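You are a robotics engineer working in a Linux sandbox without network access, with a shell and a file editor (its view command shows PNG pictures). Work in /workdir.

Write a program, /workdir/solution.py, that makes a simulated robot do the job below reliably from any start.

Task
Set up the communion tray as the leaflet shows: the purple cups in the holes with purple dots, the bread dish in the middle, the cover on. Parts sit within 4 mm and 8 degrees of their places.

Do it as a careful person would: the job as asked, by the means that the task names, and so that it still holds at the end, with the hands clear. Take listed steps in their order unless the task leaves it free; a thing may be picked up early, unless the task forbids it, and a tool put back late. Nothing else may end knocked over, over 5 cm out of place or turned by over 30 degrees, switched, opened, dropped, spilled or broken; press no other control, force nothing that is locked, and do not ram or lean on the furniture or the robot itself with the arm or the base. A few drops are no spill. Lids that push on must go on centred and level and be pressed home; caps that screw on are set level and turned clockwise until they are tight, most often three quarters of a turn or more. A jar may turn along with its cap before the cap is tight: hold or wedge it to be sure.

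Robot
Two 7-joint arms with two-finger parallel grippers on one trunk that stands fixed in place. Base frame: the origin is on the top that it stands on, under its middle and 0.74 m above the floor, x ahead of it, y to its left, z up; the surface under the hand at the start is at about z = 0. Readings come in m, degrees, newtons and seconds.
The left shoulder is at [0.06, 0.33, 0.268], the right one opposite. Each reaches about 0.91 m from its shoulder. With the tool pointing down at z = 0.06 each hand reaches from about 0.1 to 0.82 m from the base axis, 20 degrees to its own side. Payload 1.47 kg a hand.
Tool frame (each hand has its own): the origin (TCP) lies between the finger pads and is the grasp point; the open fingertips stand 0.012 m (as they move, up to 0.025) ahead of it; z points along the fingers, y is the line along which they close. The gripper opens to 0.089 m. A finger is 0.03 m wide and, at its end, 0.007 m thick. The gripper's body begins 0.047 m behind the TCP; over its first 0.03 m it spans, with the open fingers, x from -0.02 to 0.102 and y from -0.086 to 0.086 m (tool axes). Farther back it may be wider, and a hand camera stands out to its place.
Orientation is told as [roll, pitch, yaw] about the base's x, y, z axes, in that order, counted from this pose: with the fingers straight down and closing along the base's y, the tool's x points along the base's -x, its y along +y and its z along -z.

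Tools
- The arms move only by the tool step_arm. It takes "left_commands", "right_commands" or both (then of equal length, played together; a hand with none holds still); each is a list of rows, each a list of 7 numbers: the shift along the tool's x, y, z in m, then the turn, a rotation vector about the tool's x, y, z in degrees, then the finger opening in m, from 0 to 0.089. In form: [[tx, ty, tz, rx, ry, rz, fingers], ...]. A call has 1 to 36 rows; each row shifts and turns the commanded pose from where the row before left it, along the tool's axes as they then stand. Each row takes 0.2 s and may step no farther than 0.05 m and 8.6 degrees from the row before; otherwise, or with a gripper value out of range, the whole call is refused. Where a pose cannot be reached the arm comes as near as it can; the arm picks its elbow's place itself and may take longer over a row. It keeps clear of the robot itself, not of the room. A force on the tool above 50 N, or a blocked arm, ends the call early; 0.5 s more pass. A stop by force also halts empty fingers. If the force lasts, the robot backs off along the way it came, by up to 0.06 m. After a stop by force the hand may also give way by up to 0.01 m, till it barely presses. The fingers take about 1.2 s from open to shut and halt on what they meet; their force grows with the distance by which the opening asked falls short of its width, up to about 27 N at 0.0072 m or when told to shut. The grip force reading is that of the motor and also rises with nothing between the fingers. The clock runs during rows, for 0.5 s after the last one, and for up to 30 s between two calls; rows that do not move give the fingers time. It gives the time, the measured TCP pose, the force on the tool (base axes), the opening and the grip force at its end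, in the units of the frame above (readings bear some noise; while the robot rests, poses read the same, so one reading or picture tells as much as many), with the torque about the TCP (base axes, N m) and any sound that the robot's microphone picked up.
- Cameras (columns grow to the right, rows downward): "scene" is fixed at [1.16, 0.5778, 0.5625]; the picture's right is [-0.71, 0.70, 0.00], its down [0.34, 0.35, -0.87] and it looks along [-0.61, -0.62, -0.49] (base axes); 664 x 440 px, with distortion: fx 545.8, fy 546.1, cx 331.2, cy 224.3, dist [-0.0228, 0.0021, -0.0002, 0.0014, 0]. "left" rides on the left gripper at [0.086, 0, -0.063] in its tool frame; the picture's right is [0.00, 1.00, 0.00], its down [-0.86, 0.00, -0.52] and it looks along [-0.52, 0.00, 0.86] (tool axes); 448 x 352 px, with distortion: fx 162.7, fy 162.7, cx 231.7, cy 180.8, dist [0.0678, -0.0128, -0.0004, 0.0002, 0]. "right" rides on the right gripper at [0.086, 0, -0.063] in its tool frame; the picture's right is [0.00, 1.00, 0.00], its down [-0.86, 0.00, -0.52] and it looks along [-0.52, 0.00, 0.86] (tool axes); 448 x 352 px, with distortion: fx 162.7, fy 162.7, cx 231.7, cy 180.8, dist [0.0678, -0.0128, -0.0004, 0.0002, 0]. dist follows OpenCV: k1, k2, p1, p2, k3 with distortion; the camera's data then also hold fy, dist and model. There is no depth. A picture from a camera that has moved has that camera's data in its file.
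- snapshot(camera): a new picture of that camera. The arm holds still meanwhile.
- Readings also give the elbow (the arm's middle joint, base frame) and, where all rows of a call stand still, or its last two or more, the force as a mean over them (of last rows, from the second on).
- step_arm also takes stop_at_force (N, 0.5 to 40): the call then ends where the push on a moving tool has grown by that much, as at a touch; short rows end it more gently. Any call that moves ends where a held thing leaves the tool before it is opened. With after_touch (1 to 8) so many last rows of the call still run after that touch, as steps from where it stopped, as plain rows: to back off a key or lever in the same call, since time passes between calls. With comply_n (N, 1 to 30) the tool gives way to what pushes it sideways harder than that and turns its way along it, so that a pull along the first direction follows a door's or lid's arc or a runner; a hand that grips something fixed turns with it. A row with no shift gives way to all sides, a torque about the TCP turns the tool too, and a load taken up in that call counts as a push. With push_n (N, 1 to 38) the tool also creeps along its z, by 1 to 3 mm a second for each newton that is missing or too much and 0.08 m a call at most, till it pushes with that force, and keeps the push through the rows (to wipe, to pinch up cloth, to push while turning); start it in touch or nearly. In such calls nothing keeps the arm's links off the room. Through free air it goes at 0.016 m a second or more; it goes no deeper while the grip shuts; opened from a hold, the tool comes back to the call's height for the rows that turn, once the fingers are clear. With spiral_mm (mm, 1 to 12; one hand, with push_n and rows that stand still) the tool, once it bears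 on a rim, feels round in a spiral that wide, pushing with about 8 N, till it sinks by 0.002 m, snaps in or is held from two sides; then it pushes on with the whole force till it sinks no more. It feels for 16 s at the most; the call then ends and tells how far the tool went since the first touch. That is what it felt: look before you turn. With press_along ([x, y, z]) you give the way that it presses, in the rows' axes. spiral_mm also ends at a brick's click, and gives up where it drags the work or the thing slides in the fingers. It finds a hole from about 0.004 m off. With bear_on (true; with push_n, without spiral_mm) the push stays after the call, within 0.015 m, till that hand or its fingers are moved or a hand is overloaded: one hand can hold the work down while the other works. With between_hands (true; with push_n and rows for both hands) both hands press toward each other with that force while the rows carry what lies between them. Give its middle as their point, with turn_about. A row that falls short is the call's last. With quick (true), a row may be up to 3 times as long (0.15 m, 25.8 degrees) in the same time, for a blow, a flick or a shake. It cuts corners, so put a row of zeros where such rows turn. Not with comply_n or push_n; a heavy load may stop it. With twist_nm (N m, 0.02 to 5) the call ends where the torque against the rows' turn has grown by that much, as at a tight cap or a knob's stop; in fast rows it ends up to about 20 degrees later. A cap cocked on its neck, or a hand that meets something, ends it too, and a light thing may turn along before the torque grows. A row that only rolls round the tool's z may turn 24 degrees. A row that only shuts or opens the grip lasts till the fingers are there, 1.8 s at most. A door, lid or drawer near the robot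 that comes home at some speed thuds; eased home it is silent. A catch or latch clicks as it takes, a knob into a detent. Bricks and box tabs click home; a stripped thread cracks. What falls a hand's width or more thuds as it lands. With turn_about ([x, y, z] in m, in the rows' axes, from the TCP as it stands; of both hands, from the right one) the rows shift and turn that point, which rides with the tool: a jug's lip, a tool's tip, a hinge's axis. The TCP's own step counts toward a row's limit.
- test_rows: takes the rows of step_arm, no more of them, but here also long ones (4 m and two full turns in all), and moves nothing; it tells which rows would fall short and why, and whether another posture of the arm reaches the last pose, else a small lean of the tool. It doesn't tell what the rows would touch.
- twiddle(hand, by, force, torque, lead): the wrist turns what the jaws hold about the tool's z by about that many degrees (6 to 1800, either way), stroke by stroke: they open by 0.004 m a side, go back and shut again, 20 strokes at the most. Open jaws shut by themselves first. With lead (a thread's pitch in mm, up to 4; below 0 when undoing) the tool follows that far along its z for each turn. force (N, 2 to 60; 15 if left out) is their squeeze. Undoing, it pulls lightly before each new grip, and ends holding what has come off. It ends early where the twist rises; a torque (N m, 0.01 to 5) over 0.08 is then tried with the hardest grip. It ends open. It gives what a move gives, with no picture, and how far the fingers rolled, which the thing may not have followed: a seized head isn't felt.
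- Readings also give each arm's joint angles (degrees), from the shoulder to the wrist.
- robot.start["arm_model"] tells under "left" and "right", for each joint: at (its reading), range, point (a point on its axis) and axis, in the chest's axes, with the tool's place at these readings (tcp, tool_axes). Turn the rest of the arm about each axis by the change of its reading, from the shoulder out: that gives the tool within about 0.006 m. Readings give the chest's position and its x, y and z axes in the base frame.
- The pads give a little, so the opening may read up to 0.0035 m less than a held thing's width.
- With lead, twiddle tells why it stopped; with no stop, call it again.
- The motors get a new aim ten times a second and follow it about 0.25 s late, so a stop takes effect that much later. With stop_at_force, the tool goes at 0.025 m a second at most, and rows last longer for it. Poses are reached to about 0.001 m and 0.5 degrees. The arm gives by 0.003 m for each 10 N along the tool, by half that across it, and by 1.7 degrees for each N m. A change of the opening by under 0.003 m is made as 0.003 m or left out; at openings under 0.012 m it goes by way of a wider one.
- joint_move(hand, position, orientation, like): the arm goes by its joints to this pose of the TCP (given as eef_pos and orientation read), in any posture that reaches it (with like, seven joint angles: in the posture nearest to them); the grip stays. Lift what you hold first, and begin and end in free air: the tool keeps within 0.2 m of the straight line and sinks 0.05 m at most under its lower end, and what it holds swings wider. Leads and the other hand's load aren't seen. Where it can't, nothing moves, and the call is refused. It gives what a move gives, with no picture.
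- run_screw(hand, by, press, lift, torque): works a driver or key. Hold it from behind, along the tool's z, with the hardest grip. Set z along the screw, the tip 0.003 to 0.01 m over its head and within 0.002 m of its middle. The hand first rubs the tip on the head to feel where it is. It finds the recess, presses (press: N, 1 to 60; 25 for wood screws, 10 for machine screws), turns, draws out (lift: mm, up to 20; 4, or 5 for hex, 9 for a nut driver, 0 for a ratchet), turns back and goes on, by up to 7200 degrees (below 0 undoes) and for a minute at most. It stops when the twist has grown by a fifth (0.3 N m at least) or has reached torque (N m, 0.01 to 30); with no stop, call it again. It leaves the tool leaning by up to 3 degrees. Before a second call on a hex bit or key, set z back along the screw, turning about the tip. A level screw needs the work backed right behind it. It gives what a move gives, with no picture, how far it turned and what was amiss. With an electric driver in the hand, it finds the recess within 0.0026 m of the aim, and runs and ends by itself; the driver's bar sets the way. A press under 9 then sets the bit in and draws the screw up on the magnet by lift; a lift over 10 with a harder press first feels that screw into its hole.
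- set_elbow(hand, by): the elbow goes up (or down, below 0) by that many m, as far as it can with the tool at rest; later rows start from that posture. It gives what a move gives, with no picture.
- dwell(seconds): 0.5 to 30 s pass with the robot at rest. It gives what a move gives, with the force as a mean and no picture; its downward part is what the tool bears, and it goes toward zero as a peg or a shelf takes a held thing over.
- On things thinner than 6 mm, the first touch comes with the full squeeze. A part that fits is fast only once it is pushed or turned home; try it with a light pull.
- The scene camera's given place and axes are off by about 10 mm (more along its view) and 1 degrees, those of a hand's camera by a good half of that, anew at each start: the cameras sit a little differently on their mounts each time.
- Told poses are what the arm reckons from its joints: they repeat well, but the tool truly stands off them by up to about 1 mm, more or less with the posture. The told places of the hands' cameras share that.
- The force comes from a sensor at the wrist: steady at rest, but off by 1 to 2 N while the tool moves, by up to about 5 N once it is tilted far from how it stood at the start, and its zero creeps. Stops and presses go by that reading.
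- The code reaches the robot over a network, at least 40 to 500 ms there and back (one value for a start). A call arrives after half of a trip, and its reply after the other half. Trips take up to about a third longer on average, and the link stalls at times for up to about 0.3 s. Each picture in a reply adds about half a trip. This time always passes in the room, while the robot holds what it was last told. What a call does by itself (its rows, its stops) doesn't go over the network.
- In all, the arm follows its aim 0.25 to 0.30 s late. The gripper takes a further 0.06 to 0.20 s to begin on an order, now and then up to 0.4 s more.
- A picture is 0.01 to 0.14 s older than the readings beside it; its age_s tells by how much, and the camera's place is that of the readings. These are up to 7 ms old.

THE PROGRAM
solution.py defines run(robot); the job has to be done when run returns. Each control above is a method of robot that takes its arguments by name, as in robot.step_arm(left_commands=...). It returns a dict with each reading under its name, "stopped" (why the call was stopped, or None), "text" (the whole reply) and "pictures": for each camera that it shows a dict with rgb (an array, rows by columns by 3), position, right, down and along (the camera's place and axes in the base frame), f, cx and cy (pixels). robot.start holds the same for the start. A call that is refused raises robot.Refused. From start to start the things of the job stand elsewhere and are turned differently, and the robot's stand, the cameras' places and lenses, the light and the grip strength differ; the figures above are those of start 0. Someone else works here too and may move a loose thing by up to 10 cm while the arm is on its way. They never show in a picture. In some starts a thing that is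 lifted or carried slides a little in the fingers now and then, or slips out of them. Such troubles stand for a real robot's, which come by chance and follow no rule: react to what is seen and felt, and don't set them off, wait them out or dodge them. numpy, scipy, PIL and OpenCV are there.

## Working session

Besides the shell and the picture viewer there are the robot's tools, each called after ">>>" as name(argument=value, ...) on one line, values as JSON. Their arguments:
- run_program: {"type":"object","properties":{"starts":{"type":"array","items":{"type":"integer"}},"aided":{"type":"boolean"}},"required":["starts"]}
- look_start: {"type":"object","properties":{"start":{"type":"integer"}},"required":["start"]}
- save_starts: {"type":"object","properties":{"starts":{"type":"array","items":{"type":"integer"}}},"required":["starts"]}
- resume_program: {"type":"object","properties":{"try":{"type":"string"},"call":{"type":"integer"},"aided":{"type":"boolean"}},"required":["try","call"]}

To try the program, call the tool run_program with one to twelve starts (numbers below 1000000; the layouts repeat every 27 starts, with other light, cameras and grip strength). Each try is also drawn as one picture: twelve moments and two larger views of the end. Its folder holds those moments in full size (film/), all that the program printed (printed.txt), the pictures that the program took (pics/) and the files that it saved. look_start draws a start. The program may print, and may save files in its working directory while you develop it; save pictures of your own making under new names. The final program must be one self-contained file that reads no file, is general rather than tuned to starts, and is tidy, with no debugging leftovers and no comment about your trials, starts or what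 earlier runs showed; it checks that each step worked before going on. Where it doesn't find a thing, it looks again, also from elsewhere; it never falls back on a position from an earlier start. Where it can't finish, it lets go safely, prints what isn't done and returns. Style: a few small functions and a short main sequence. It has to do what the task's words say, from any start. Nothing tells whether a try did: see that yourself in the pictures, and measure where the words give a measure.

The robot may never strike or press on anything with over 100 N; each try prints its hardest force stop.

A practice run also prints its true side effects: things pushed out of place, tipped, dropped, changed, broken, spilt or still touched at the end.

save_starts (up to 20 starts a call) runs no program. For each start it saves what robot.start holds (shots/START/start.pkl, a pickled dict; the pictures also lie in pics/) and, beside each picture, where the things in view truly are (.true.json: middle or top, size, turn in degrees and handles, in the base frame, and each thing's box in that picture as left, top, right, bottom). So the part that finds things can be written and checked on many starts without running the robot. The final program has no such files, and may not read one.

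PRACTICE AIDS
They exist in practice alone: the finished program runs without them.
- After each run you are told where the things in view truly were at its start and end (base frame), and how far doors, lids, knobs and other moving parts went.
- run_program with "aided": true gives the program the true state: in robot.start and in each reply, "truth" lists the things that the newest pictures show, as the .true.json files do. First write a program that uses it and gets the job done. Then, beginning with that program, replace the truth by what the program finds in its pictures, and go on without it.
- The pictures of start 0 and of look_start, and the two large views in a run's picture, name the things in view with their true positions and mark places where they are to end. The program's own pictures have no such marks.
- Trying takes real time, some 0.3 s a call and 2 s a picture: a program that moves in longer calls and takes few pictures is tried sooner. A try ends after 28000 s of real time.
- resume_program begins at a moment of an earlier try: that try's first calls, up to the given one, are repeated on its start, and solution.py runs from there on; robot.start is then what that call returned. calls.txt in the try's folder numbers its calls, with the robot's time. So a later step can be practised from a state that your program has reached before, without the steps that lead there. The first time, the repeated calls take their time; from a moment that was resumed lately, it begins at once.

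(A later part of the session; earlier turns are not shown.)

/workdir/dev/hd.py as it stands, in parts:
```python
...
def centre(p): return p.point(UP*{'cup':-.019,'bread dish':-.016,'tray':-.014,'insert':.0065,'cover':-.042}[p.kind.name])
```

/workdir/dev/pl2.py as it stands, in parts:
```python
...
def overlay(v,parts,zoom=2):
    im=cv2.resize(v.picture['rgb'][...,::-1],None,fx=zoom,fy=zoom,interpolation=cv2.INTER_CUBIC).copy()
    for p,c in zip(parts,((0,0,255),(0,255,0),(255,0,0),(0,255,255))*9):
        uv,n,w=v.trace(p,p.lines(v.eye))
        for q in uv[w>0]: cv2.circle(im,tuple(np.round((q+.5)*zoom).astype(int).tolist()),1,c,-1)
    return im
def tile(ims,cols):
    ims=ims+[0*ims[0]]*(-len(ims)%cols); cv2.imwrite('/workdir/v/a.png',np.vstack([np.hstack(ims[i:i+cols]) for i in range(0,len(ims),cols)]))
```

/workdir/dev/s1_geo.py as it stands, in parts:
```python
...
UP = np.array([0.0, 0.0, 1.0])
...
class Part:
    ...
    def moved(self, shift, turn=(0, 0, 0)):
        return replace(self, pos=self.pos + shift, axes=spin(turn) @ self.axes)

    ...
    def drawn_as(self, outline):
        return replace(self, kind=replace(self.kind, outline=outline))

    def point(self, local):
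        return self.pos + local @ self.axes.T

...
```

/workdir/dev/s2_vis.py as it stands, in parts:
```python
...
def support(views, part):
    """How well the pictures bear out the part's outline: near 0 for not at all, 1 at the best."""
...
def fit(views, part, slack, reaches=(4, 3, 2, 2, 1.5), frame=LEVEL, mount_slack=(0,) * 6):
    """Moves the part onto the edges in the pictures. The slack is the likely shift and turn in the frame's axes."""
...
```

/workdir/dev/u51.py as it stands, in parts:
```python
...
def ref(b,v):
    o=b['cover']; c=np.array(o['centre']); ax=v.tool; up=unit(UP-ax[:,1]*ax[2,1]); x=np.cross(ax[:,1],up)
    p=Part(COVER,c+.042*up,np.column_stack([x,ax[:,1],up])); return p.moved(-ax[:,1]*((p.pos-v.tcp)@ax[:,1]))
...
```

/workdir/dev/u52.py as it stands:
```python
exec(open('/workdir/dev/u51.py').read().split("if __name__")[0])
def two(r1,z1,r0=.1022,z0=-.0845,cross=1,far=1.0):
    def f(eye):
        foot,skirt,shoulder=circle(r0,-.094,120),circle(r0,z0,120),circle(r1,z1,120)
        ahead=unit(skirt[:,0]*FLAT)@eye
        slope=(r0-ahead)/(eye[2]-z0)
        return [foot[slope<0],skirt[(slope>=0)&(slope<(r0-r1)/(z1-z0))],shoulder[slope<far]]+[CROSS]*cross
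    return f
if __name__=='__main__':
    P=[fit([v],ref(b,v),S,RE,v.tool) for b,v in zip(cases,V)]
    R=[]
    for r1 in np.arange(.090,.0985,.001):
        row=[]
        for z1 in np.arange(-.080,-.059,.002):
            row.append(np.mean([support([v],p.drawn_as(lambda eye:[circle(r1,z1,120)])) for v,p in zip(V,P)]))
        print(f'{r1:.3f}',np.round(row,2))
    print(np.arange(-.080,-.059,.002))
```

```bash
cd /workdir; cat > dev/u53.py <<'EOF'
exec(open('/workdir/dev/u52.py').read().rsplit("if __name__",1)[0])
if __name__=='__main__':
  for r1,z1,z0,far in [(.095,-.072,-.0845,1),(.095,-.073,-.0845,1),(.0945,-.072,-.0845,1),(.0945,-.071,-.0845,1),(.094,-.070,-.0845,1),(.094,-.071,-.0845,1),(.0955,-.073,-.0845,1),(.095,-.072,-.083,1),(.095,-.072,-.086,1),(.095,-.072,-.0845,1.4)]:
    ol=two(r1,z1,z0=z0,far=far)
    E=np.array([np.r_[(centre(f)-b['cover']['centre'])@v.tool*[1,1,-1]*1000,support([v],f)] for b,v in zip(cases,V) for f in [fit([v],ref(b,v).drawn_as(ol),S,RE,v.tool)]])
    print(r1,z1,z0,far,np.median(E,0).round(2),E.std(0).round(2),E.max(0).round(1),E.min(0).round(1))
  ims=[]; ol=two(.095,-.072)
  for b,v in list(zip(cases,V))[0:24:6]:
    ims.append(overlay(v,[fit([v],ref(b,v).drawn_as(ol),S,RE,v.tool)],3)[60:860,280:1080])
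  tile(ims,2)
  for b,v in zip(cases,V):
    p=ref(b,v).drawn_as(ol); ax=v.tool
    F=[fit([v],p.moved(UP*.001,ax[:,1]*rot),S,RE,ax) for rot in (-6,-4,-2,0,2,4,6)]
    e=[((f.point(-.0845*UP)-p.point(-.0845*UP))@ax*[1,1,-1]*1000) for f in F]
    print(b['run'].ljust(14),' '.join(f'({a[0]:5.1f} {a[2]:4.1f} s{support([v],f):.2f})' for a,f in zip(e,F)))
EOF
python3 dev/u53.py
```

```text
0.095 -0.072 -0.0845 1 [-1.07 -0.33  0.78  0.72] [0.98 0.58 1.09 0.05] [3.  1.1 3.3 0.8] [-2.5 -1.2 -1.5  0.5]
0.095 -0.073 -0.0845 1 [-0.54 -0.31  1.68  0.72] [0.99 0.55 1.13 0.06] [2.8 1.1 3.6 0.8] [-2.4 -1.1 -1.6  0.5]
0.0945 -0.072 -0.0845 1 [ 0.17 -0.26  1.58  0.71] [0.77 0.57 1.07 0.05] [2.9 1.1 3.3 0.8] [-1.  -1.2 -1.   0.5]
0.0945 -0.071 -0.0845 1 [-0.22 -0.28  0.78  0.71] [0.74 0.59 1.04 0.05] [2.6 1.2 2.8 0.8] [-1.2 -1.2 -1.5  0.5]
0.094 -0.07 -0.0845 1 [ 0.11 -0.26  0.47  0.7 ] [0.84 0.6  1.07 0.05] [3.1 1.2 3.1 0.8] [-1.  -1.2 -1.3  0.5]
0.094 -0.071 -0.0845 1 [ 0.79 -0.26  1.35  0.7 ] [0.95 0.58 1.01 0.05] [3.9 1.1 3.2 0.8] [-0.8 -1.3 -0.9  0.5]
0.0955 -0.073 -0.0845 1 [-1.25 -0.4   0.86  0.7 ] [0.72 0.57 1.08 0.05] [0.4 1.  2.8 0.8] [-2.9 -1.3 -2.2  0.5]
0.095 -0.072 -0.083 1 [-0.37 -0.32  0.62  0.71] [0.58 0.58 1.11 0.03] [0.6 1.1 2.5 0.8] [-1.9 -1.2 -2.8  0.6]
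0.095 -0.072 -0.086 1 [-1.23 -0.38  0.97  0.72] [1.15 0.57 0.98 0.05] [3.9 1.1 2.9 0.8] [-2.3 -1.3 -1.   0.5]
0.095 -0.072 -0.0845 1.4 [-1.07 -0.34  0.81  0.71] [0.65 0.56 0.94 0.04] [0.  1.1 2.7 0.8] [-2.5 -1.2 -1.3  0.6]
018_start1     ( -5.2  2.5 s0.48) ( -5.1  3.0 s0.50) ( -2.5  2.1 s0.53) ( -0.3 -0.5 s0.74) (  5.4 -2.9 s0.48) (  5.5 -3.6 s0.49) (  7.9  0.7 s0.15)
018_start10    ( -6.0  4.3 s0.49) ( -5.9  4.3 s0.49) ( -1.0  0.5 s0.61) ( -0.1  0.1 s0.73) ( -0.0  0.1 s0.73) (  6.5  0.3 s0.35) (  6.9  0.1 s0.34)
018_start11    ( -6.4  2.6 s0.52) ( -6.5  2.7 s0.52) ( -0.2  1.5 s0.70) ( -0.1  1.5 s0.69) ( -0.1  1.6 s0.69) (  6.4 -0.6 s0.49) (  6.4 -0.8 s0.49)
018_start12    ( -5.2  4.6 s0.42) ( -5.2  4.7 s0.42) ( -1.7  1.7 s0.53) (  0.1  0.9 s0.70) (  0.1  0.9 s0.70) (  5.7  1.1 s0.35) (  6.1  1.2 s0.33)
018_start16    ( -6.3  5.0 s0.47) ( -6.0  5.7 s0.46) ( -0.4  0.4 s0.73) ( -0.4  0.4 s0.72) ( -0.2  0.4 s0.71) (  6.1  0.5 s0.36) (  6.5  0.3 s0.34)
018_start6     ( -6.0  6.0 s0.47) ( -6.4  6.1 s0.51) ( -2.4  2.7 s0.55) ( -0.6  2.7 s0.74) ( -0.4  2.2 s0.75) (  5.7  2.0 s0.43) (  8.1  2.2 s0.28)
018_start8     ( -6.5  3.9 s0.49) ( -6.5  3.8 s0.49) ( -1.1 -0.2 s0.65) ( -1.1 -0.3 s0.65) (  4.7 -0.8 s0.37) (  4.6  0.4 s0.31) (  9.8  0.9 s0.17)
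020_start9     ( -7.7  1.3 s0.51) ( -7.7  1.2 s0.51) ( -1.8 -1.6 s0.69) ( -1.8 -1.3 s0.69) (  4.7 -2.8 s0.45) (  4.6 -0.2 s0.33) ( 10.6 -1.7 s0.17)
021_start0     ( -7.3  0.2 s0.36) ( -4.3  0.8 s0.50) ( -1.6  1.1 s0.69) ( -1.6  1.1 s0.69) (  1.7  1.1 s0.43) (  4.6  2.0 s0.36) (  8.4  2.6 s0.21)
021_start1     ( -5.0  3.7 s0.39) ( -3.3  4.6 s0.47) ( -3.3  4.5 s0.47) (  1.5  1.1 s0.73) (  1.5  1.1 s0.73) (  7.1 -1.1 s0.49) (  7.2 -1.4 s0.48)
021_start10    ( -5.6  5.2 s0.41) ( -5.3  7.6 s0.45) ( -2.7  3.6 s0.51) (  0.2  2.5 s0.71) (  0.2  2.5 s0.71) (  6.6  2.0 s0.36) (  6.8  2.2 s0.36)
021_start4     ( -5.4  5.2 s0.53) ( -5.4  5.2 s0.54) ( -0.7  0.4 s0.76) ( -0.7  0.3 s0.76) (  2.9 -0.6 s0.45) (  5.5  0.0 s0.44) (  8.0  0.2 s0.19)
021_start6     ( -7.1  5.0 s0.46) ( -3.5  3.6 s0.64) ( -1.6  1.7 s0.73) ( -1.6  1.7 s0.73) (  4.5  1.3 s0.47) (  4.6  0.7 s0.47) (  8.7  1.8 s0.22)
022_start13    ( -0.3  2.7 s0.57) ( -1.9  2.0 s0.41) ( -3.8  6.7 s0.49) (  0.4  2.0 s0.72) (  0.5  2.0 s0.71) (  5.3  0.9 s0.48) (  5.6 -0.3 s0.36)
022_start14    ( -6.6  5.3 s0.39) ( -3.5  2.7 s0.50) ( -0.9  1.5 s0.69) ( -0.9  1.4 s0.70) (  0.6  1.5 s0.63) (  5.0  1.6 s0.46) (  6.8  1.6 s0.17)
022_start15    ( -6.2  5.6 s0.47) ( -5.7  4.7 s0.47) ( -1.0  0.6 s0.72) ( -1.0  0.6 s0.72) (  4.6  0.5 s0.45) (  4.8  0.4 s0.40) (  7.4  1.8 s0.23)
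022_start2     ( -6.9  5.2 s0.47) ( -6.9  5.2 s0.47) ( -1.5  0.8 s0.76) ( -1.5  0.8 s0.76) (  4.5 -1.2 s0.48) (  4.5 -1.2 s0.48) (  8.1  1.0 s0.18)
022_start5     ( -5.5  5.8 s0.49) ( -5.5  5.6 s0.48) ( -1.5  2.5 s0.49) (  1.1  1.0 s0.72) (  1.1  0.9 s0.73) (  5.0  0.9 s0.38) (  7.6  2.5 s0.33)
022_start7     ( -6.2  5.4 s0.42) ( -5.7  5.8 s0.46) ( -2.6  1.5 s0.49) ( -0.2  0.8 s0.72) ( -0.1  0.6 s0.71) (  5.8  1.3 s0.34) (  9.6  2.6 s0.22)
022_start9     ( -6.3  5.8 s0.51) ( -6.3  5.7 s0.51) ( -0.5  1.2 s0.72) ( -0.5  1.2 s0.72) (  2.3  1.0 s0.41) (  5.7  0.0 s0.48) (  6.3 -0.6 s0.42)
036_start1     ( -4.0  2.5 s0.50) ( -4.0  2.4 s0.50) ( -4.0  2.4 s0.50) (  0.9 -0.0 s0.75) (  0.9 -0.1 s0.75) (  6.9 -2.8 s0.50) (  6.8 -2.9 s0.45)
036_start21    ( -4.2  3.6 s0.39) ( -4.0  4.3 s0.40) ( -2.0  2.7 s0.50) (  0.7  0.2 s0.77) (  0.9  0.3 s0.78) (  6.3  0.3 s0.39) (  8.9  1.0 s0.17)
036_start26    ( -5.5  4.2 s0.45) ( -5.3  4.4 s0.46) ( -4.2  5.0 s0.47) (  0.6 -0.1 s0.63) (  0.6 -0.2 s0.63) (  6.9 -0.3 s0.39) (  7.7 -0.5 s0.32)
036_start8     ( -6.5  3.4 s0.48) ( -6.5  3.3 s0.48) ( -1.1 -0.8 s0.66) ( -1.1 -0.8 s0.66) (  4.4 -2.6 s0.32) (  5.5 -1.9 s0.32) (  9.8  0.1 s0.17)
038_start1025  ( -5.1  2.9 s0.31) ( -3.6  1.7 s0.39) ( -1.3  4.4 s0.54) (  2.0  0.9 s0.65) (  2.0  0.9 s0.64) (  5.2  1.6 s0.33) (  7.9  2.6 s0.32)
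```

View /workdir/v/a.png

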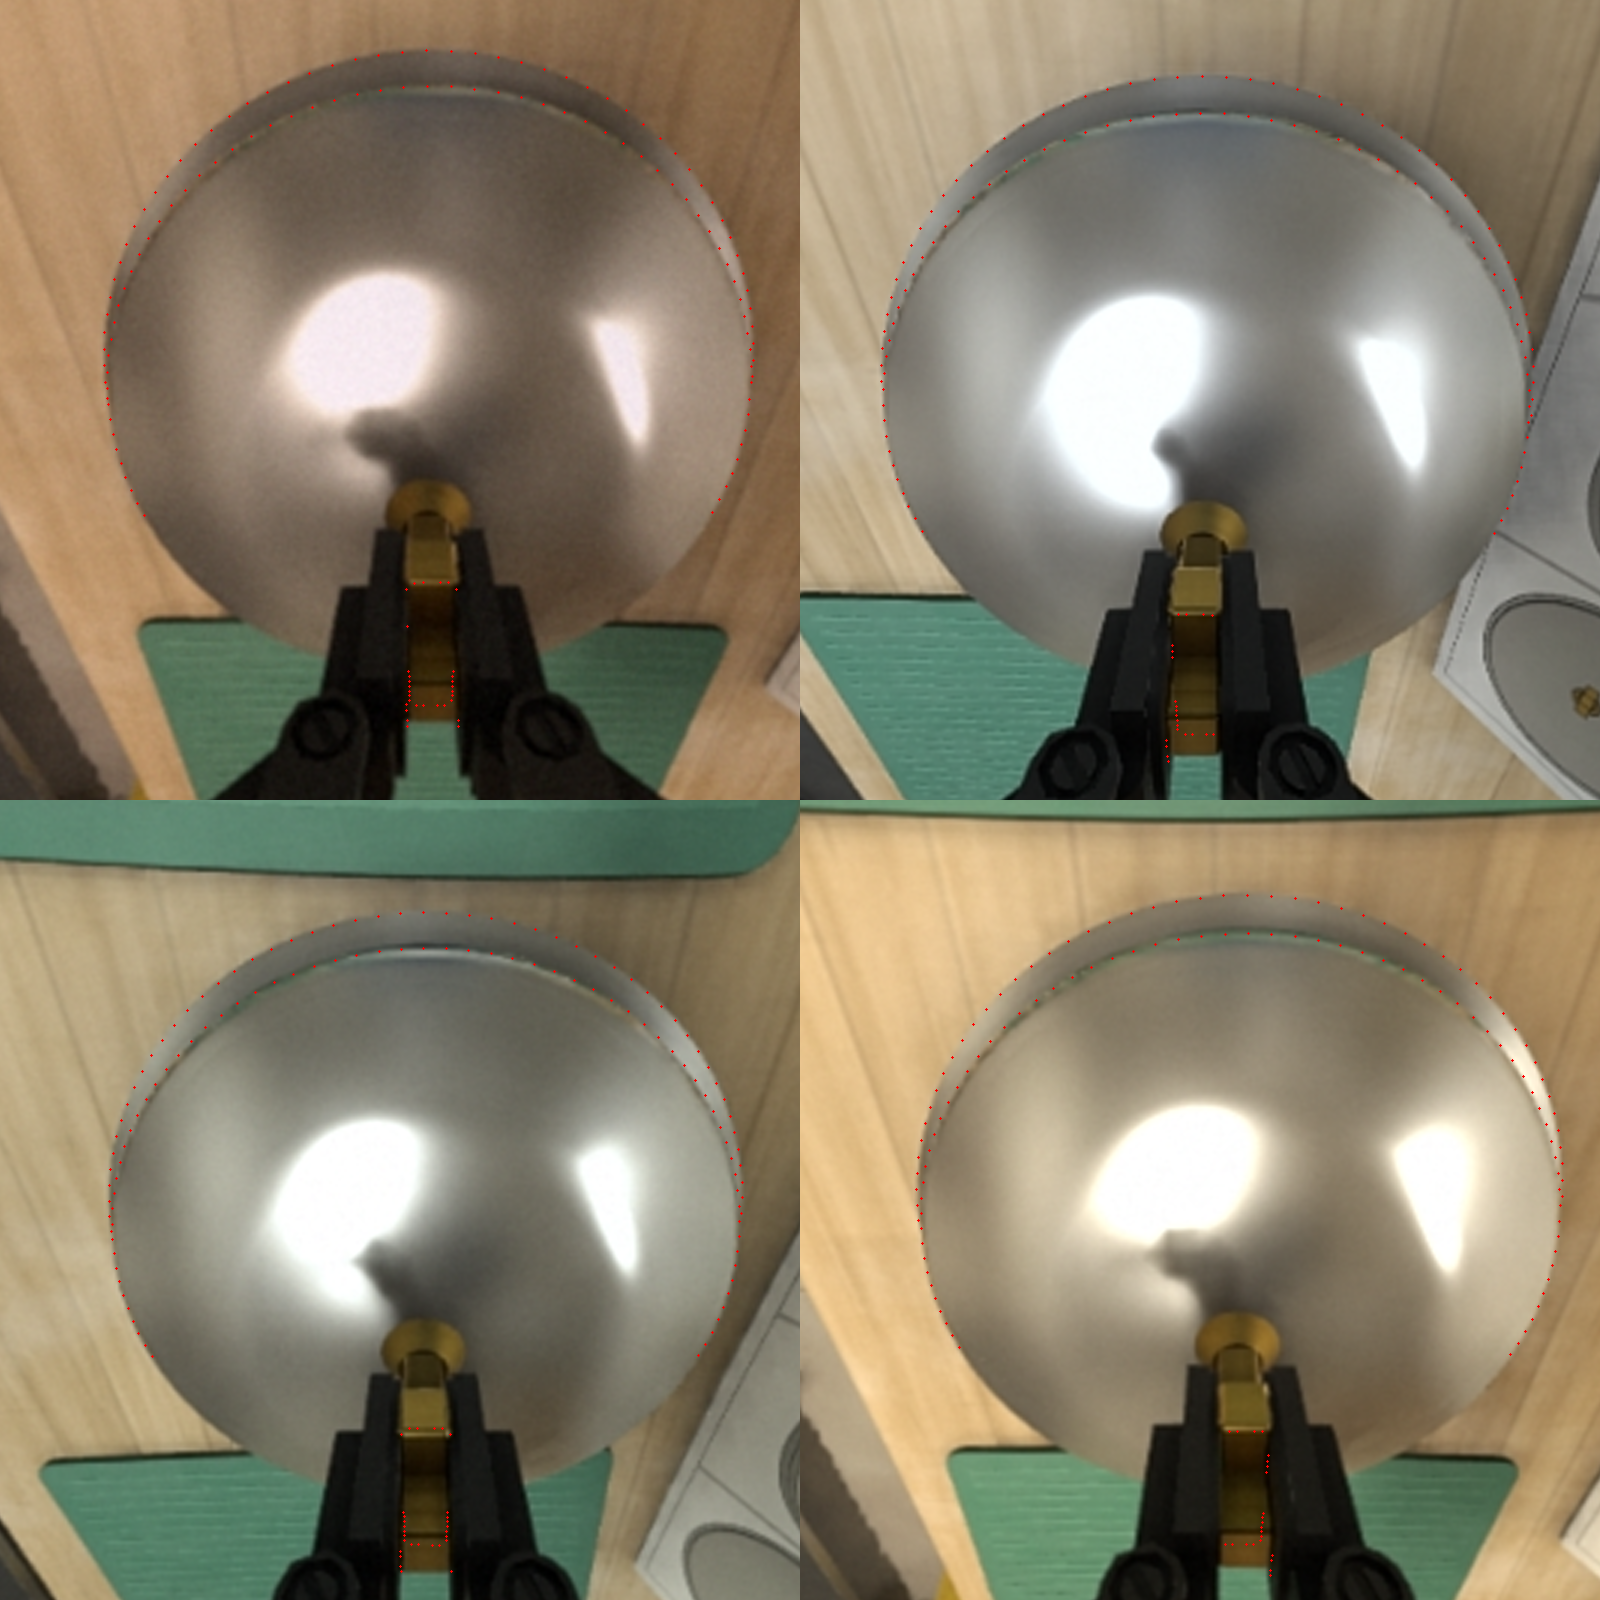

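```bash
cd /workdir/dev; wc -l s*.py; cat s1_geo.py s2_vis.py
```

```text
  241 s1_geo.py
  256 s2_vis.py
  227 s3_arm.py
  471 s4_job.py
   11 sheet.py
    8 st.py
 1214 total
"""Sets up the communion tray: insert, purple cups, white cups, bread dish, cover.

Things are found by matching their outlines to the edges in the pictures of the hands' cameras.
Lengths are in metres and angles in degrees.
"""
import itertools
from contextlib import suppress
from dataclasses import dataclass, replace

import cv2
import numpy as np
from scipy import ndimage
from scipy.spatial.transform import Rotation

UP = np.array([0.0, 0.0, 1.0])
FLAT = np.array([1.0, 1.0, 0.0])
LEVEL = np.eye(3)
DOWN_TOOL = np.diag([-1.0, 1.0, -1.0])


# ---------------------------------------------------------------- geometry

def length(v):
    return np.sqrt(np.einsum("...i,...i", v, v))


def apart(a, b):
    return length((a - b) * FLAT)


def unit(v):
    return v / np.maximum(length(v), 1e-12)[..., None]


def heading(degrees):
    a = np.radians(degrees)
    return np.stack([np.cos(a), np.sin(a), 0 * a], -1)


def bearing(v):
    return np.degrees(np.arctan2(v[1], v[0]))


def spin(turn):
    return Rotation.from_rotvec(turn, degrees=True).as_matrix()


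def swing(axis):
    """Rotation vector of the shortest turn that takes the vertical to this axis."""
    across = np.cross(UP, axis)
    return unit(across + [1e-9, 0, 0]) * np.degrees(np.arctan2(length(across), axis[2]))


def tool_axes(yaw, lean=(0, 0, 0)):
    return spin(lean) @ spin(UP * yaw) @ DOWN_TOOL


def at_height(point, z):
    return np.array([point[0], point[1], z])


# ---------------------------------------------------------------- the parts

def circle(radius, height, count, centre=(0, 0)):
    """Points and tangents of a level circle, as an array of count by 2 by 3."""
    angles = np.arange(count) * 360 / count
    return np.stack([at_height(centre, height) + radius * heading(angles), heading(angles + 90)], 1)


def segment(start, end, count):
    points = np.linspace(start, end, count + 2)[1:-1]
    return np.stack([points, 0 * points + unit(np.subtract(end, start))], 1)


def seen_through(mouth, eye, ring):
    """The part of a ring inside a vessel that shows through its mouth."""
    points = ring[:, 0]
    crossing = points - (eye - points) * points[:, 2:] / (eye[2] - points[:, 2:])
    return ring[(length(crossing) < mouth) & (eye[2] > 0)]


def cone_outline(foot, rim, height, eye):
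    limit = rim + (rim - foot) / height * eye[2]
    rings = (circle(rim, 0, 40), eye[2] > 0), (circle(foot, -height, 24), eye[2] < -height)
    lines = [ring[(unit(ring[:, 0] * FLAT) @ eye > limit) | end_on] for ring, end_on in rings]
    if length(eye * FLAT) > abs(limit):
        for side in (1, -1):
            out = heading(bearing(eye) + side * np.degrees(np.arccos(limit / length(eye * FLAT))))
            lines.append(segment(*[rim * out, foot * out - height * UP][::-side], 12))
    return lines


def cup_outline(eye):
    return cone_outline(0.0105, 0.0155, 0.038, eye)


def dish_outline(eye):
    return cone_outline(0.0217, 0.0267, 0.032, eye) + [seen_through(0.026, eye, circle(0.0215, -0.03, 32))]


def tray_outline(eye):
    return [circle(0.097, 0, 100), circle(0.0938, 0, 50)]


def empty_tray_outline(eye):
    return tray_outline(eye) + [seen_through(0.093, eye, circle(0.088, depth, 50)) for depth in (-0.01, -0.025)]


def insert_outline(eye, filled=()):
    holes = [circle(0.015, 0.021, 24, HOLES[hole]) if hole in filled else
             circle(0.018, 0, 28, HOLES[hole]) if hole in PURPLE_HOLES else
             circle(0.0138, 0, 20, HOLES[hole]) for hole in range(12)]
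    return [circle(0.0925, 0, 72)] + holes + [circle(0.0069, 0, 12, 0.6 * HOLES[hole]) for hole in PURPLE_HOLES]


def cross_outline(eye):
    return [CROSS]


def cover_outline(eye):
    skirt, foot = circle(0.1022, -0.0845, 120), circle(0.1022, -0.094, 120)
    outside = unit(skirt[:, 0] * FLAT) @ eye - 0.1022
    return [foot[outside > 0], skirt[(outside <= 0) & (-outside < eye[2] + 0.0845)], CROSS]


CROSS = np.vstack([line for x, y in itertools.product((1, -1), (0.0046, -0.0046))
                   for line in (segment([0.005 * x, y, -0.004], [0.018 * x, y, -0.004], 7),
                                segment([0, y, 0.01], [0.0046 * x, y, 0.01], 2),
                                segment([0.018 * x, 0, -0.004], [0.018 * x, y, -0.004], 2))])


def leeway(shift, height, tilt, yaw=0, swell=0):
    """Likely errors: the shifts along and the turns about x, y and z, and the pixels by which the outline swells."""
    return shift, shift, height, tilt, tilt, yaw, swell


@dataclass(frozen=True)
class Kind:
    """A kind of part. Its frame has z along its axis and the origin where the fingers pinch it."""
    name: str
    outline: object     # the lines that an eye at a given place sees
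    slack: tuple        # how far its pose may be off from a first guess
    foot: float         # depth of the foot under the origin
    discs: tuple        # (height, radius) of discs that enclose it
    width: float = 0    # gap of the fingers that hold it
    hold: float = 0     # height of the TCP over the origin when it is held
    seat: float = 0     # height of the origin over the table when it sits in its place
    entry: float = 0    # how deep it goes into its place

    @property
    def radius(self):
        return max(radius for _, radius in self.discs)


HOLES = np.vstack([0.07 * heading(30.0 * np.arange(12)), 0 * UP])
MIDDLE = 12
PURPLE_HOLES = [0, 3, 6, 9]
WHITE_HOLES = [hole for hole in range(12) if hole not in PURPLE_HOLES]
MAT = 0.006

TRAY = Kind("tray", tray_outline, leeway(0.004, 0.0003, 0), 0.028, ((0, 0.098),))
EMPTY_TRAY = replace(TRAY, outline=empty_tray_outline)
INSERT = Kind("insert", insert_outline, leeway(0.01, 0.01, 2, 5), 0.003,
              ((0, 0.093), (0.016, 0.028)), 0.054, 0.023, 0.021, 0.01)
CUP = Kind("cup", cup_outline, leeway(0.004, 0.003, 1.5, 10, 1), 0.038,
           ((0, 0.016), (-0.016, 0.014), (-0.032, 0.012)), 0.03, 0.011, 0.042, 0.017)
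DISH = Kind("bread dish", dish_outline, leeway(0.004, 0.004, 25, 0, 1), 0.032,
            ((0, 0.028), (-0.032, 0.024)), 0.054, 0.008, 0.053, 0.016)
COVER = Kind("cover", cover_outline, leeway(0.004, 0.002, 2, 10), 0.094,
             ((0.01, 0.019), (-0.038, 0.07), (-0.052, 0.09), (-0.066, 0.103)), 0.0095, 0, 0.115, 0.007)


@dataclass(eq=False)
class Part:
    kind: Kind
    pos: np.ndarray
    axes: np.ndarray
    colour: str = None

    def moved(self, shift, turn=(0, 0, 0)):
        return replace(self, pos=self.pos + shift, axes=spin(turn) @ self.axes)

    def rocked(self, shift):
        """The part tipped about its foot, so that its origin shifts that far."""
        return self.moved(shift, swing(shift + self.kind.foot * UP))

    def drawn_as(self, outline):
        return replace(self, kind=replace(self.kind, outline=outline))

    def point(self, local):
        return self.pos + local @ self.axes.T

    def lines(self, eye):
        return np.vstack(self.kind.outline((eye - self.pos) @ self.axes))

    @property
    def axis(self):
        return self.axes[:, 2]

    @property
    def tilt(self):
        return length(swing(self.axis))

    @property
    def slack(self):
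        loose = self.tilt > {CUP: 10, DISH: 10, COVER: 4}.get(self.kind, 180)
        return leeway(0.004, 0.004, 15, 15, self.kind.slack[6]) if loose else self.kind.slack

    @property
    def middle(self):
        return self.pos - self.axis * self.kind.foot / 2

    @property
    def discs(self):
        """Rows of x, y, top and radius of upright cylinders that enclose the part."""
        lift = length(self.axis * FLAT)
        return [[*(self.point(height * UP) + lift * radius * UP), radius] for height, radius in self.kind.discs]

    @property
    def lowest(self):
        ends = (0, self.kind.radius), (-self.kind.foot, self.kind.discs[-1][1])
        return min(self.point(height * UP)[2] - length(self.axis * FLAT) * radius for height, radius in ends)

    def span(self, direction):
        """The gap of fingers that close on the part in this direction."""
        return self.kind.foot if abs(self.axis @ direction) > 0.7 else self.kind.width


def resting(kind, ground, yaw=0, colour=None):
    return Part(kind, UP * (ground + kind.foot), spin(UP * yaw), colour)


def toppled(kind, ground, tilt, colour=None):
    """A round part with this tilt on this ground, leaning in every direction."""
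    parts = [Part(kind, 0 * UP, spin(tilt * heading(yaw)), colour) for yaw in range(0, 360, 15 if tilt % 180 else 360)]
    return [part.moved((ground - part.lowest) * UP) for part in parts]


def lodged(kind, height, tilts):
    """A round part with its middle at this height and any of these tilts, leaning in every direction."""
    return [part.moved(height * UP - part.middle) for tilt in tilts for part in toppled(kind, 0, tilt)]


# ---------------------------------------------------------------- pictures

def told_axes(picture):
    return np.column_stack([picture["right"], picture["down"], picture["along"]])


def sample(image, uv):
    flat = np.clip(uv, -9, 9999).reshape(-1, 2).astype(np.float32)
    padded = np.zeros((len(flat) // 512 * 512 + 512, 2), np.float32)
    padded[:len(flat)] = flat
    out = cv2.remap(image, padded.reshape(-1, 512, 2), None, cv2.INTER_LINEAR, borderMode=cv2.BORDER_REPLICATE)
    return out.reshape(len(padded), -1)[:len(flat)].reshape(*uv.shape[:-1], *image.shape[2:])


def edge_directions(tone):
    """Per pixel the doubled angle of the gradient as a vector, of length near 1 on a clear edge."""
    gx, gy = (cv2.Sobel(tone, cv2.CV_32F, dx, 1 - dx, scale=0.125) for dx in (1, 0))
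    xx, yy, xy = (np.einsum("...i,...i", a, b) for a, b in ((gx, gx), (gy, gy), (gx, gy)))
    return np.dstack([xx - yy, 2 * xy]) / (xx + yy + 0.035 ** 2)[..., None]


def doubled(normal):
    x, y = normal[..., 0], normal[..., 1]
    return np.stack([x * x - y * y, 2 * x * y], -1)


class View:
    """One picture of a hand's camera. The mount is the camera's offset from the TCP and its twist."""

    def __init__(self, arm, picture):
        self.arm, self.picture = arm, picture
        self.tcp, self.tool, self.gap, self.told = arm.pos, arm.axes, arm.gap, told_axes(picture)
        rgb = picture["rgb"].astype(np.float32)
        self.tone = cv2.GaussianBlur(np.log(rgb + 30), (0, 0), 0.7)
        self.grain = edge_directions(self.tone)
        soft = np.log(cv2.GaussianBlur(rgb, (0, 0), 1.0) + 8)
        self.hue = np.dstack([soft[..., 0] - soft[..., 1], soft[..., 2] - soft[..., 1]])
        self.place(arm.mount)

    def place(self, mount):
        self.eye, self.axes = self.tcp + self.told @ mount[:3], self.told @ spin(mount[3:])

    def project(self, points):
        local = (points - self.eye) @ self.axes
        depth = np.maximum(local[..., 2], 1e-3)
        x, y = local[..., 0] / depth, local[..., 1] / depth
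        p = self.picture
        k1, k2, p1, p2 = p["dist"][:4]
        r2 = np.minimum(x * x + y * y, 4)
        gain = 1 + k1 * r2 + k2 * r2 * r2
        return np.stack([p["f"] * (x * gain + 2 * p1 * x * y + p2 * (r2 + 2 * x * x)) + p["cx"],
                         p["fy"] * (y * gain + 2 * p2 * x * y + p1 * (r2 + 2 * y * y)) + p["cy"]], -1)

    def shows(self, points, uv):
        """Which points lie in the picture and not behind the fingers."""
        rows, columns = self.tone.shape[:2]
        inside = (uv[..., 0] > 3) & (uv[..., 0] < columns - 4) & (uv[..., 1] > 3) & (uv[..., 1] < rows - 60)
        eye, ray = (self.eye - self.tcp) @ self.tool, (points - self.eye) @ self.tool
        share = np.minimum((eye[0] - 0.015) / np.maximum(-ray[..., 0], 1e-6), 1)
        crossing = eye + share[..., None] * ray
        beside = np.abs(crossing[..., 1]) > self.gap / 2 * np.where(ray[..., 2] < 0.11, 1, 0.6) - 0.001
        return inside & ~((share < 1) & (crossing[..., 2] < 0.028) & beside)

    def trace(self, part, lines):
        """Pixels, normals and weights of a part's outline; the weight is zero where it is out of sight."""
        points, tangents = part.point(lines[:, 0]), lines[:, 1] @ part.axes.T
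        uv = self.project(points)
        along = unit(self.project(points + 1e-4 * tangents) - uv)
        foreshortening = length(np.cross(tangents, unit(points - self.eye)))
        return uv, along[:, ::-1] * [1, -1], foreshortening * self.shows(points, uv)

    def edges(self, part, reach):
        """Pairs the part's outline with the strongest edge within reach pixels across it."""
        lines = part.lines(self.eye)
        uv, normal, weight = self.trace(part, lines)
        steps = np.arange(-reach - 0.5, reach + 0.6, 0.25)
        profile = sample(self.tone, uv[:, None] + steps[:, None] * normal[:, None])
        rise, steps = length(profile[:, 4:] - profile[:, :-4]), steps[2:-2]
        rise = ndimage.gaussian_filter1d(rise, 1.5, axis=1)
        peaks = rise * (rise == ndimage.maximum_filter1d(rise, 3, axis=1))
        peaks[:, [0, -1]] = 0
        best = (np.minimum(peaks, 0.25) * np.exp(-(steps / reach) ** 2)).argmax(1)
        weight = weight * np.clip(peaks[np.arange(len(uv)), best] / 0.05 - 0.4, 0, 1)
        return lines[:, 0], uv + steps[best, None] * normal, normal, weight


def support(views, part):
    """How well the pictures bear out the part's outline: near 0 for not at all, 1 at the best."""
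    total, count = 0, 4
    for view in views:
        uv, normal, weight = view.trace(part, part.lines(view.eye))
        total += weight @ (sample(view.grain, uv) * doubled(normal)).sum(1)
        count += weight.sum()
    return total / count


def fit(views, part, slack, reaches=(4, 3, 2, 2, 1.5), frame=LEVEL, mount_slack=(0,) * 6):
    """Moves the part onto the edges in the pictures. The slack is the likely shift and turn in the frame's axes."""
    scale = np.r_[slack, mount_slack]
    free, arm = np.diag(scale)[scale > 0], views[0].arm
    mount, state = arm.mount, np.zeros(len(free))

    def posed(state):
        change = state @ free
        if any(mount_slack):
            arm.mount = mount + change[7:]
            for view in views:
                view.place(arm.mount)
        return part.moved(frame @ change[:3], frame @ change[3:6])

    def misses(state):
        now = posed(state)
        return np.concatenate([((view.project(now.point(points)) - uv) * normal).sum(1) + (state @ free)[6]
                               for view, (points, uv, normal, _) in zip(views, pairs)])

    for reach in reaches:
        now = posed(state)
        pairs = [view.edges(now, reach) for view in views]
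        miss, trust = misses(state), np.concatenate([pair[3] for pair in pairs])
        slopes = np.column_stack([misses(state + step) - miss for step in 0.01 * np.eye(len(free))]) / 0.01
        step = 0 * state
        for softness in (reach, reach / 2, reach / 3):
            weighted = slopes.T * trust / (1 + ((miss + slopes @ step) / softness) ** 2)
            step = -np.linalg.solve(weighted @ slopes + np.eye(len(free)), weighted @ miss + state)
        state = state + step
    return posed(state)


def best_fit(views, starts, slack, reaches=(4, 3, 2, 2, 1.5), frame=LEVEL):
    return max((fit(views, start, slack, reaches, frame) for start in starts), key=lambda part: support(views, part))


def facing(views, part, count=4):
    """The views that show the part most nearly from above."""
    showing = [view for view in views if view.shows(part.middle, view.project(part.middle))]
    return sorted(showing, key=lambda view: apart(view.eye, part.middle))[:count] or views[:1]


def colour_at(views, points):
    """The colour that prevails at these points, or None where it is mixed or another."""
    red, blue = np.vstack([sample(view.hue, view.project(points)) - view.arm.grey for view in views]).T
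    if np.mean((red > 0.06) & (blue > 0.2)) > 0.4:
        return "purple"
    if np.mean((red - blue > 0.5) & (red > 0)) > 0.4:
        return "gold"
    if np.mean((np.abs(red - blue + 0.05) < 0.17) & (np.abs(red + blue) < 0.18)) > 0.55:
        return "white"


def colour_of(views, part):
    """The colour of a lying part's wall, of the cover's cross, or of a standing part's inside."""
    if part.tilt > 45 or part.kind is COVER:
        rings = [circle(part.kind.width / 5, -depth, 8) for depth in (0.007, 0.018, 0.029)]
    else:
        rings = [circle(share * part.kind.width, 0, 12) for share in (0.13, 0.26, 0.38)]
    return colour_at(views, part.point(np.vstack(rings)[:, 0]))


def credit(views, part):
    """The support, lessened for a cover without its cross and for a cup that lies on a white part of the table."""
    if part.kind is COVER:
        return (support(views, part) + support(views, part.drawn_as(cross_outline))) / 2
    around = part.point(-0.7 * part.kind.foot * UP) + circle(part.kind.radius + 0.012, 0, 24)[:, 0]
    lying = part.tilt > 45 and part.middle[2] < 0.026
    return support(views, part) - 0.2 * (lying and colour_at(views, around) == "white")


# ---------------------------------------------------------------- searching

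CELL, LAYER, PAD = 0.0015, 0.004, 90
AROUND = np.vstack([0 * UP, heading(np.arange(0, 360, 60))])


class Map:
    """The pictures of one hand, laid over each other on level planes above the table."""

    def __init__(self, views, around=None):
        centres, reach = (np.array([view.eye for view in views]), 0.22) if around is None else (around[None], 0.13)
        low = np.maximum(centres.min(0) - reach, [0.28, -0.7, 0])
        high = np.minimum(centres.max(0) + reach, [0.84, 0.7, 1])
        self.grid = np.dstack(np.mgrid[low[0]:high[0]:CELL, low[1]:high[1]:CELL, 0:1][..., 0])
        self.views, self.layers, self.ticks = views, {}, (self.grid[:, 0, 0], self.grid[0, :, 1])

    def blend(self, height, field_of):
        """The mean over the views of a field with two channels, on a level plane."""
        total, count = np.zeros((2, *self.grid.shape[:2], 2), np.float32)
        for view in self.views:
            near = np.ix_(*(np.abs(axis - eye) < 0.22 for axis, eye in zip(self.ticks, view.eye)))
            points = self.grid[near] + height * UP
            uv = view.project(points)
            weight = (view.shows(points, uv) * unit(view.eye - points)[..., 2] ** 4)[..., None]
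            total[near] += weight * field_of(view, uv)
            count[near] += weight
        return total / (count + 0.1)

    def layer(self, index):
        """The directions of the edges on one level plane."""
        if index not in self.layers:
            field = self.blend(index * LAYER, lambda view, uv: edge_directions(sample(view.tone, uv)))
            self.layers[index] = [np.pad(plane, PAD) for plane in cv2.split(cv2.GaussianBlur(field, (0, 0), 0.8))]
        return self.layers[index]

    def match(self, guess):
        """How well the guess's outline, seen from above, suits the edges at each place."""
        lines = guess.lines(10 * UP)
        points, tangents = guess.point(lines[:, 0]), lines[:, 1] @ guess.axes.T
        cells, directions = np.round(points / [CELL, CELL, LAYER]).astype(int), doubled(tangents[:, :2] * [1, -1])
        rows, columns = self.grid.shape[:2]
        total = np.zeros((rows, columns), np.float32)
        for (i, j, layer), direction in zip(cells + [PAD, PAD, 0], directions / length(directions).sum()):
            for plane, share in zip(self.layer(layer), direction):
                cv2.scaleAdd(plane[i:i + rows, j:j + columns], share, total, total)
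        return total

    def spot(self, guesses, count, region=True):
        """The guesses, put at the places where they suit best."""
        scores = np.array([self.match(guess) for guess in guesses])
        best = scores.max(0)
        peaks = np.argwhere((best == ndimage.maximum_filter(best, 9)) & (best > 0.1) & region)
        peaks = sorted(map(tuple, peaks), key=lambda peak: -best[peak])[:count]
        return [guesses[scores[:, i, j].argmax()].moved(self.grid[i, j]) for i, j in peaks]

    def ranked(self, parts):
        """The parts fitted to the pictures, each with its support, the best first."""
        fitted = [fit(facing(self.views, part), part, part.slack) for part in parts]
        return sorted(((credit(facing(self.views, part), part), part) for part in fitted), key=lambda pair: -pair[0])

    def nearby(self, guesses, reach):
        """The guesses, which stand at one place, shifted to where they suit best within this reach."""
        place = guesses[0].pos
        return self.spot([guess.moved(-place * FLAT) for guess in guesses], 4, apart(self.grid, place) < reach)

    def variants(self, part):
        """Poses close to that of the part. The cover is also rocked and turned to bring its cross onto edges."""
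        if part.kind is not COVER:
            return [part.rocked(0.004 * way) if part.kind is DISH else part.moved(0.003 * way) for way in AROUND]
        crosses = [part.drawn_as(cross_outline).moved(0, turn * part.axis) for turn in range(0, 180, 15)]
        return ([replace(part, axes=cross.axes).rocked(cross.pos - part.pos) for cross in self.nearby(crosses, 0.02)]
                + [part.moved(0, 5 * way) for way in AROUND] + [part.moved(up * part.axis) for up in (-0.007, 0.007)])

    def polished(self, part, score=-1):
        """The best fit, with its support, that can be reached by small changes of the part's pose."""
        better = self.ranked(self.variants(part))[0]
        return self.polished(*better[::-1]) if score + 0.02 < better[0] < 0.7 else better

    def open_ground(self, tray):
        """Places on the bare table and on the mats, each with its distance from anything else."""
        hue = cv2.GaussianBlur(self.blend(MAT / 2, lambda view, uv: sample(view.hue, uv)), (0, 0), 2)
        seen = self.blend(MAT / 2, lambda view, uv: 1.0)[..., 0] > 0.7
        hue -= np.median(hue[seen & (np.abs(apart(self.grid, tray.pos) - 0.12) < 0.01)], 0)
        for height, ground in ((0, length(hue) < 0.1), (MAT, hue[..., 0] < -0.25)):
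            margins = ndimage.distance_transform_edt(np.pad(ground & seen, 1))[1:-1:7, 1:-1:7] * CELL
            wide = margins > 0.025
            yield from zip(self.grid[::7, ::7][wide] + height * UP, margins[wide])
```

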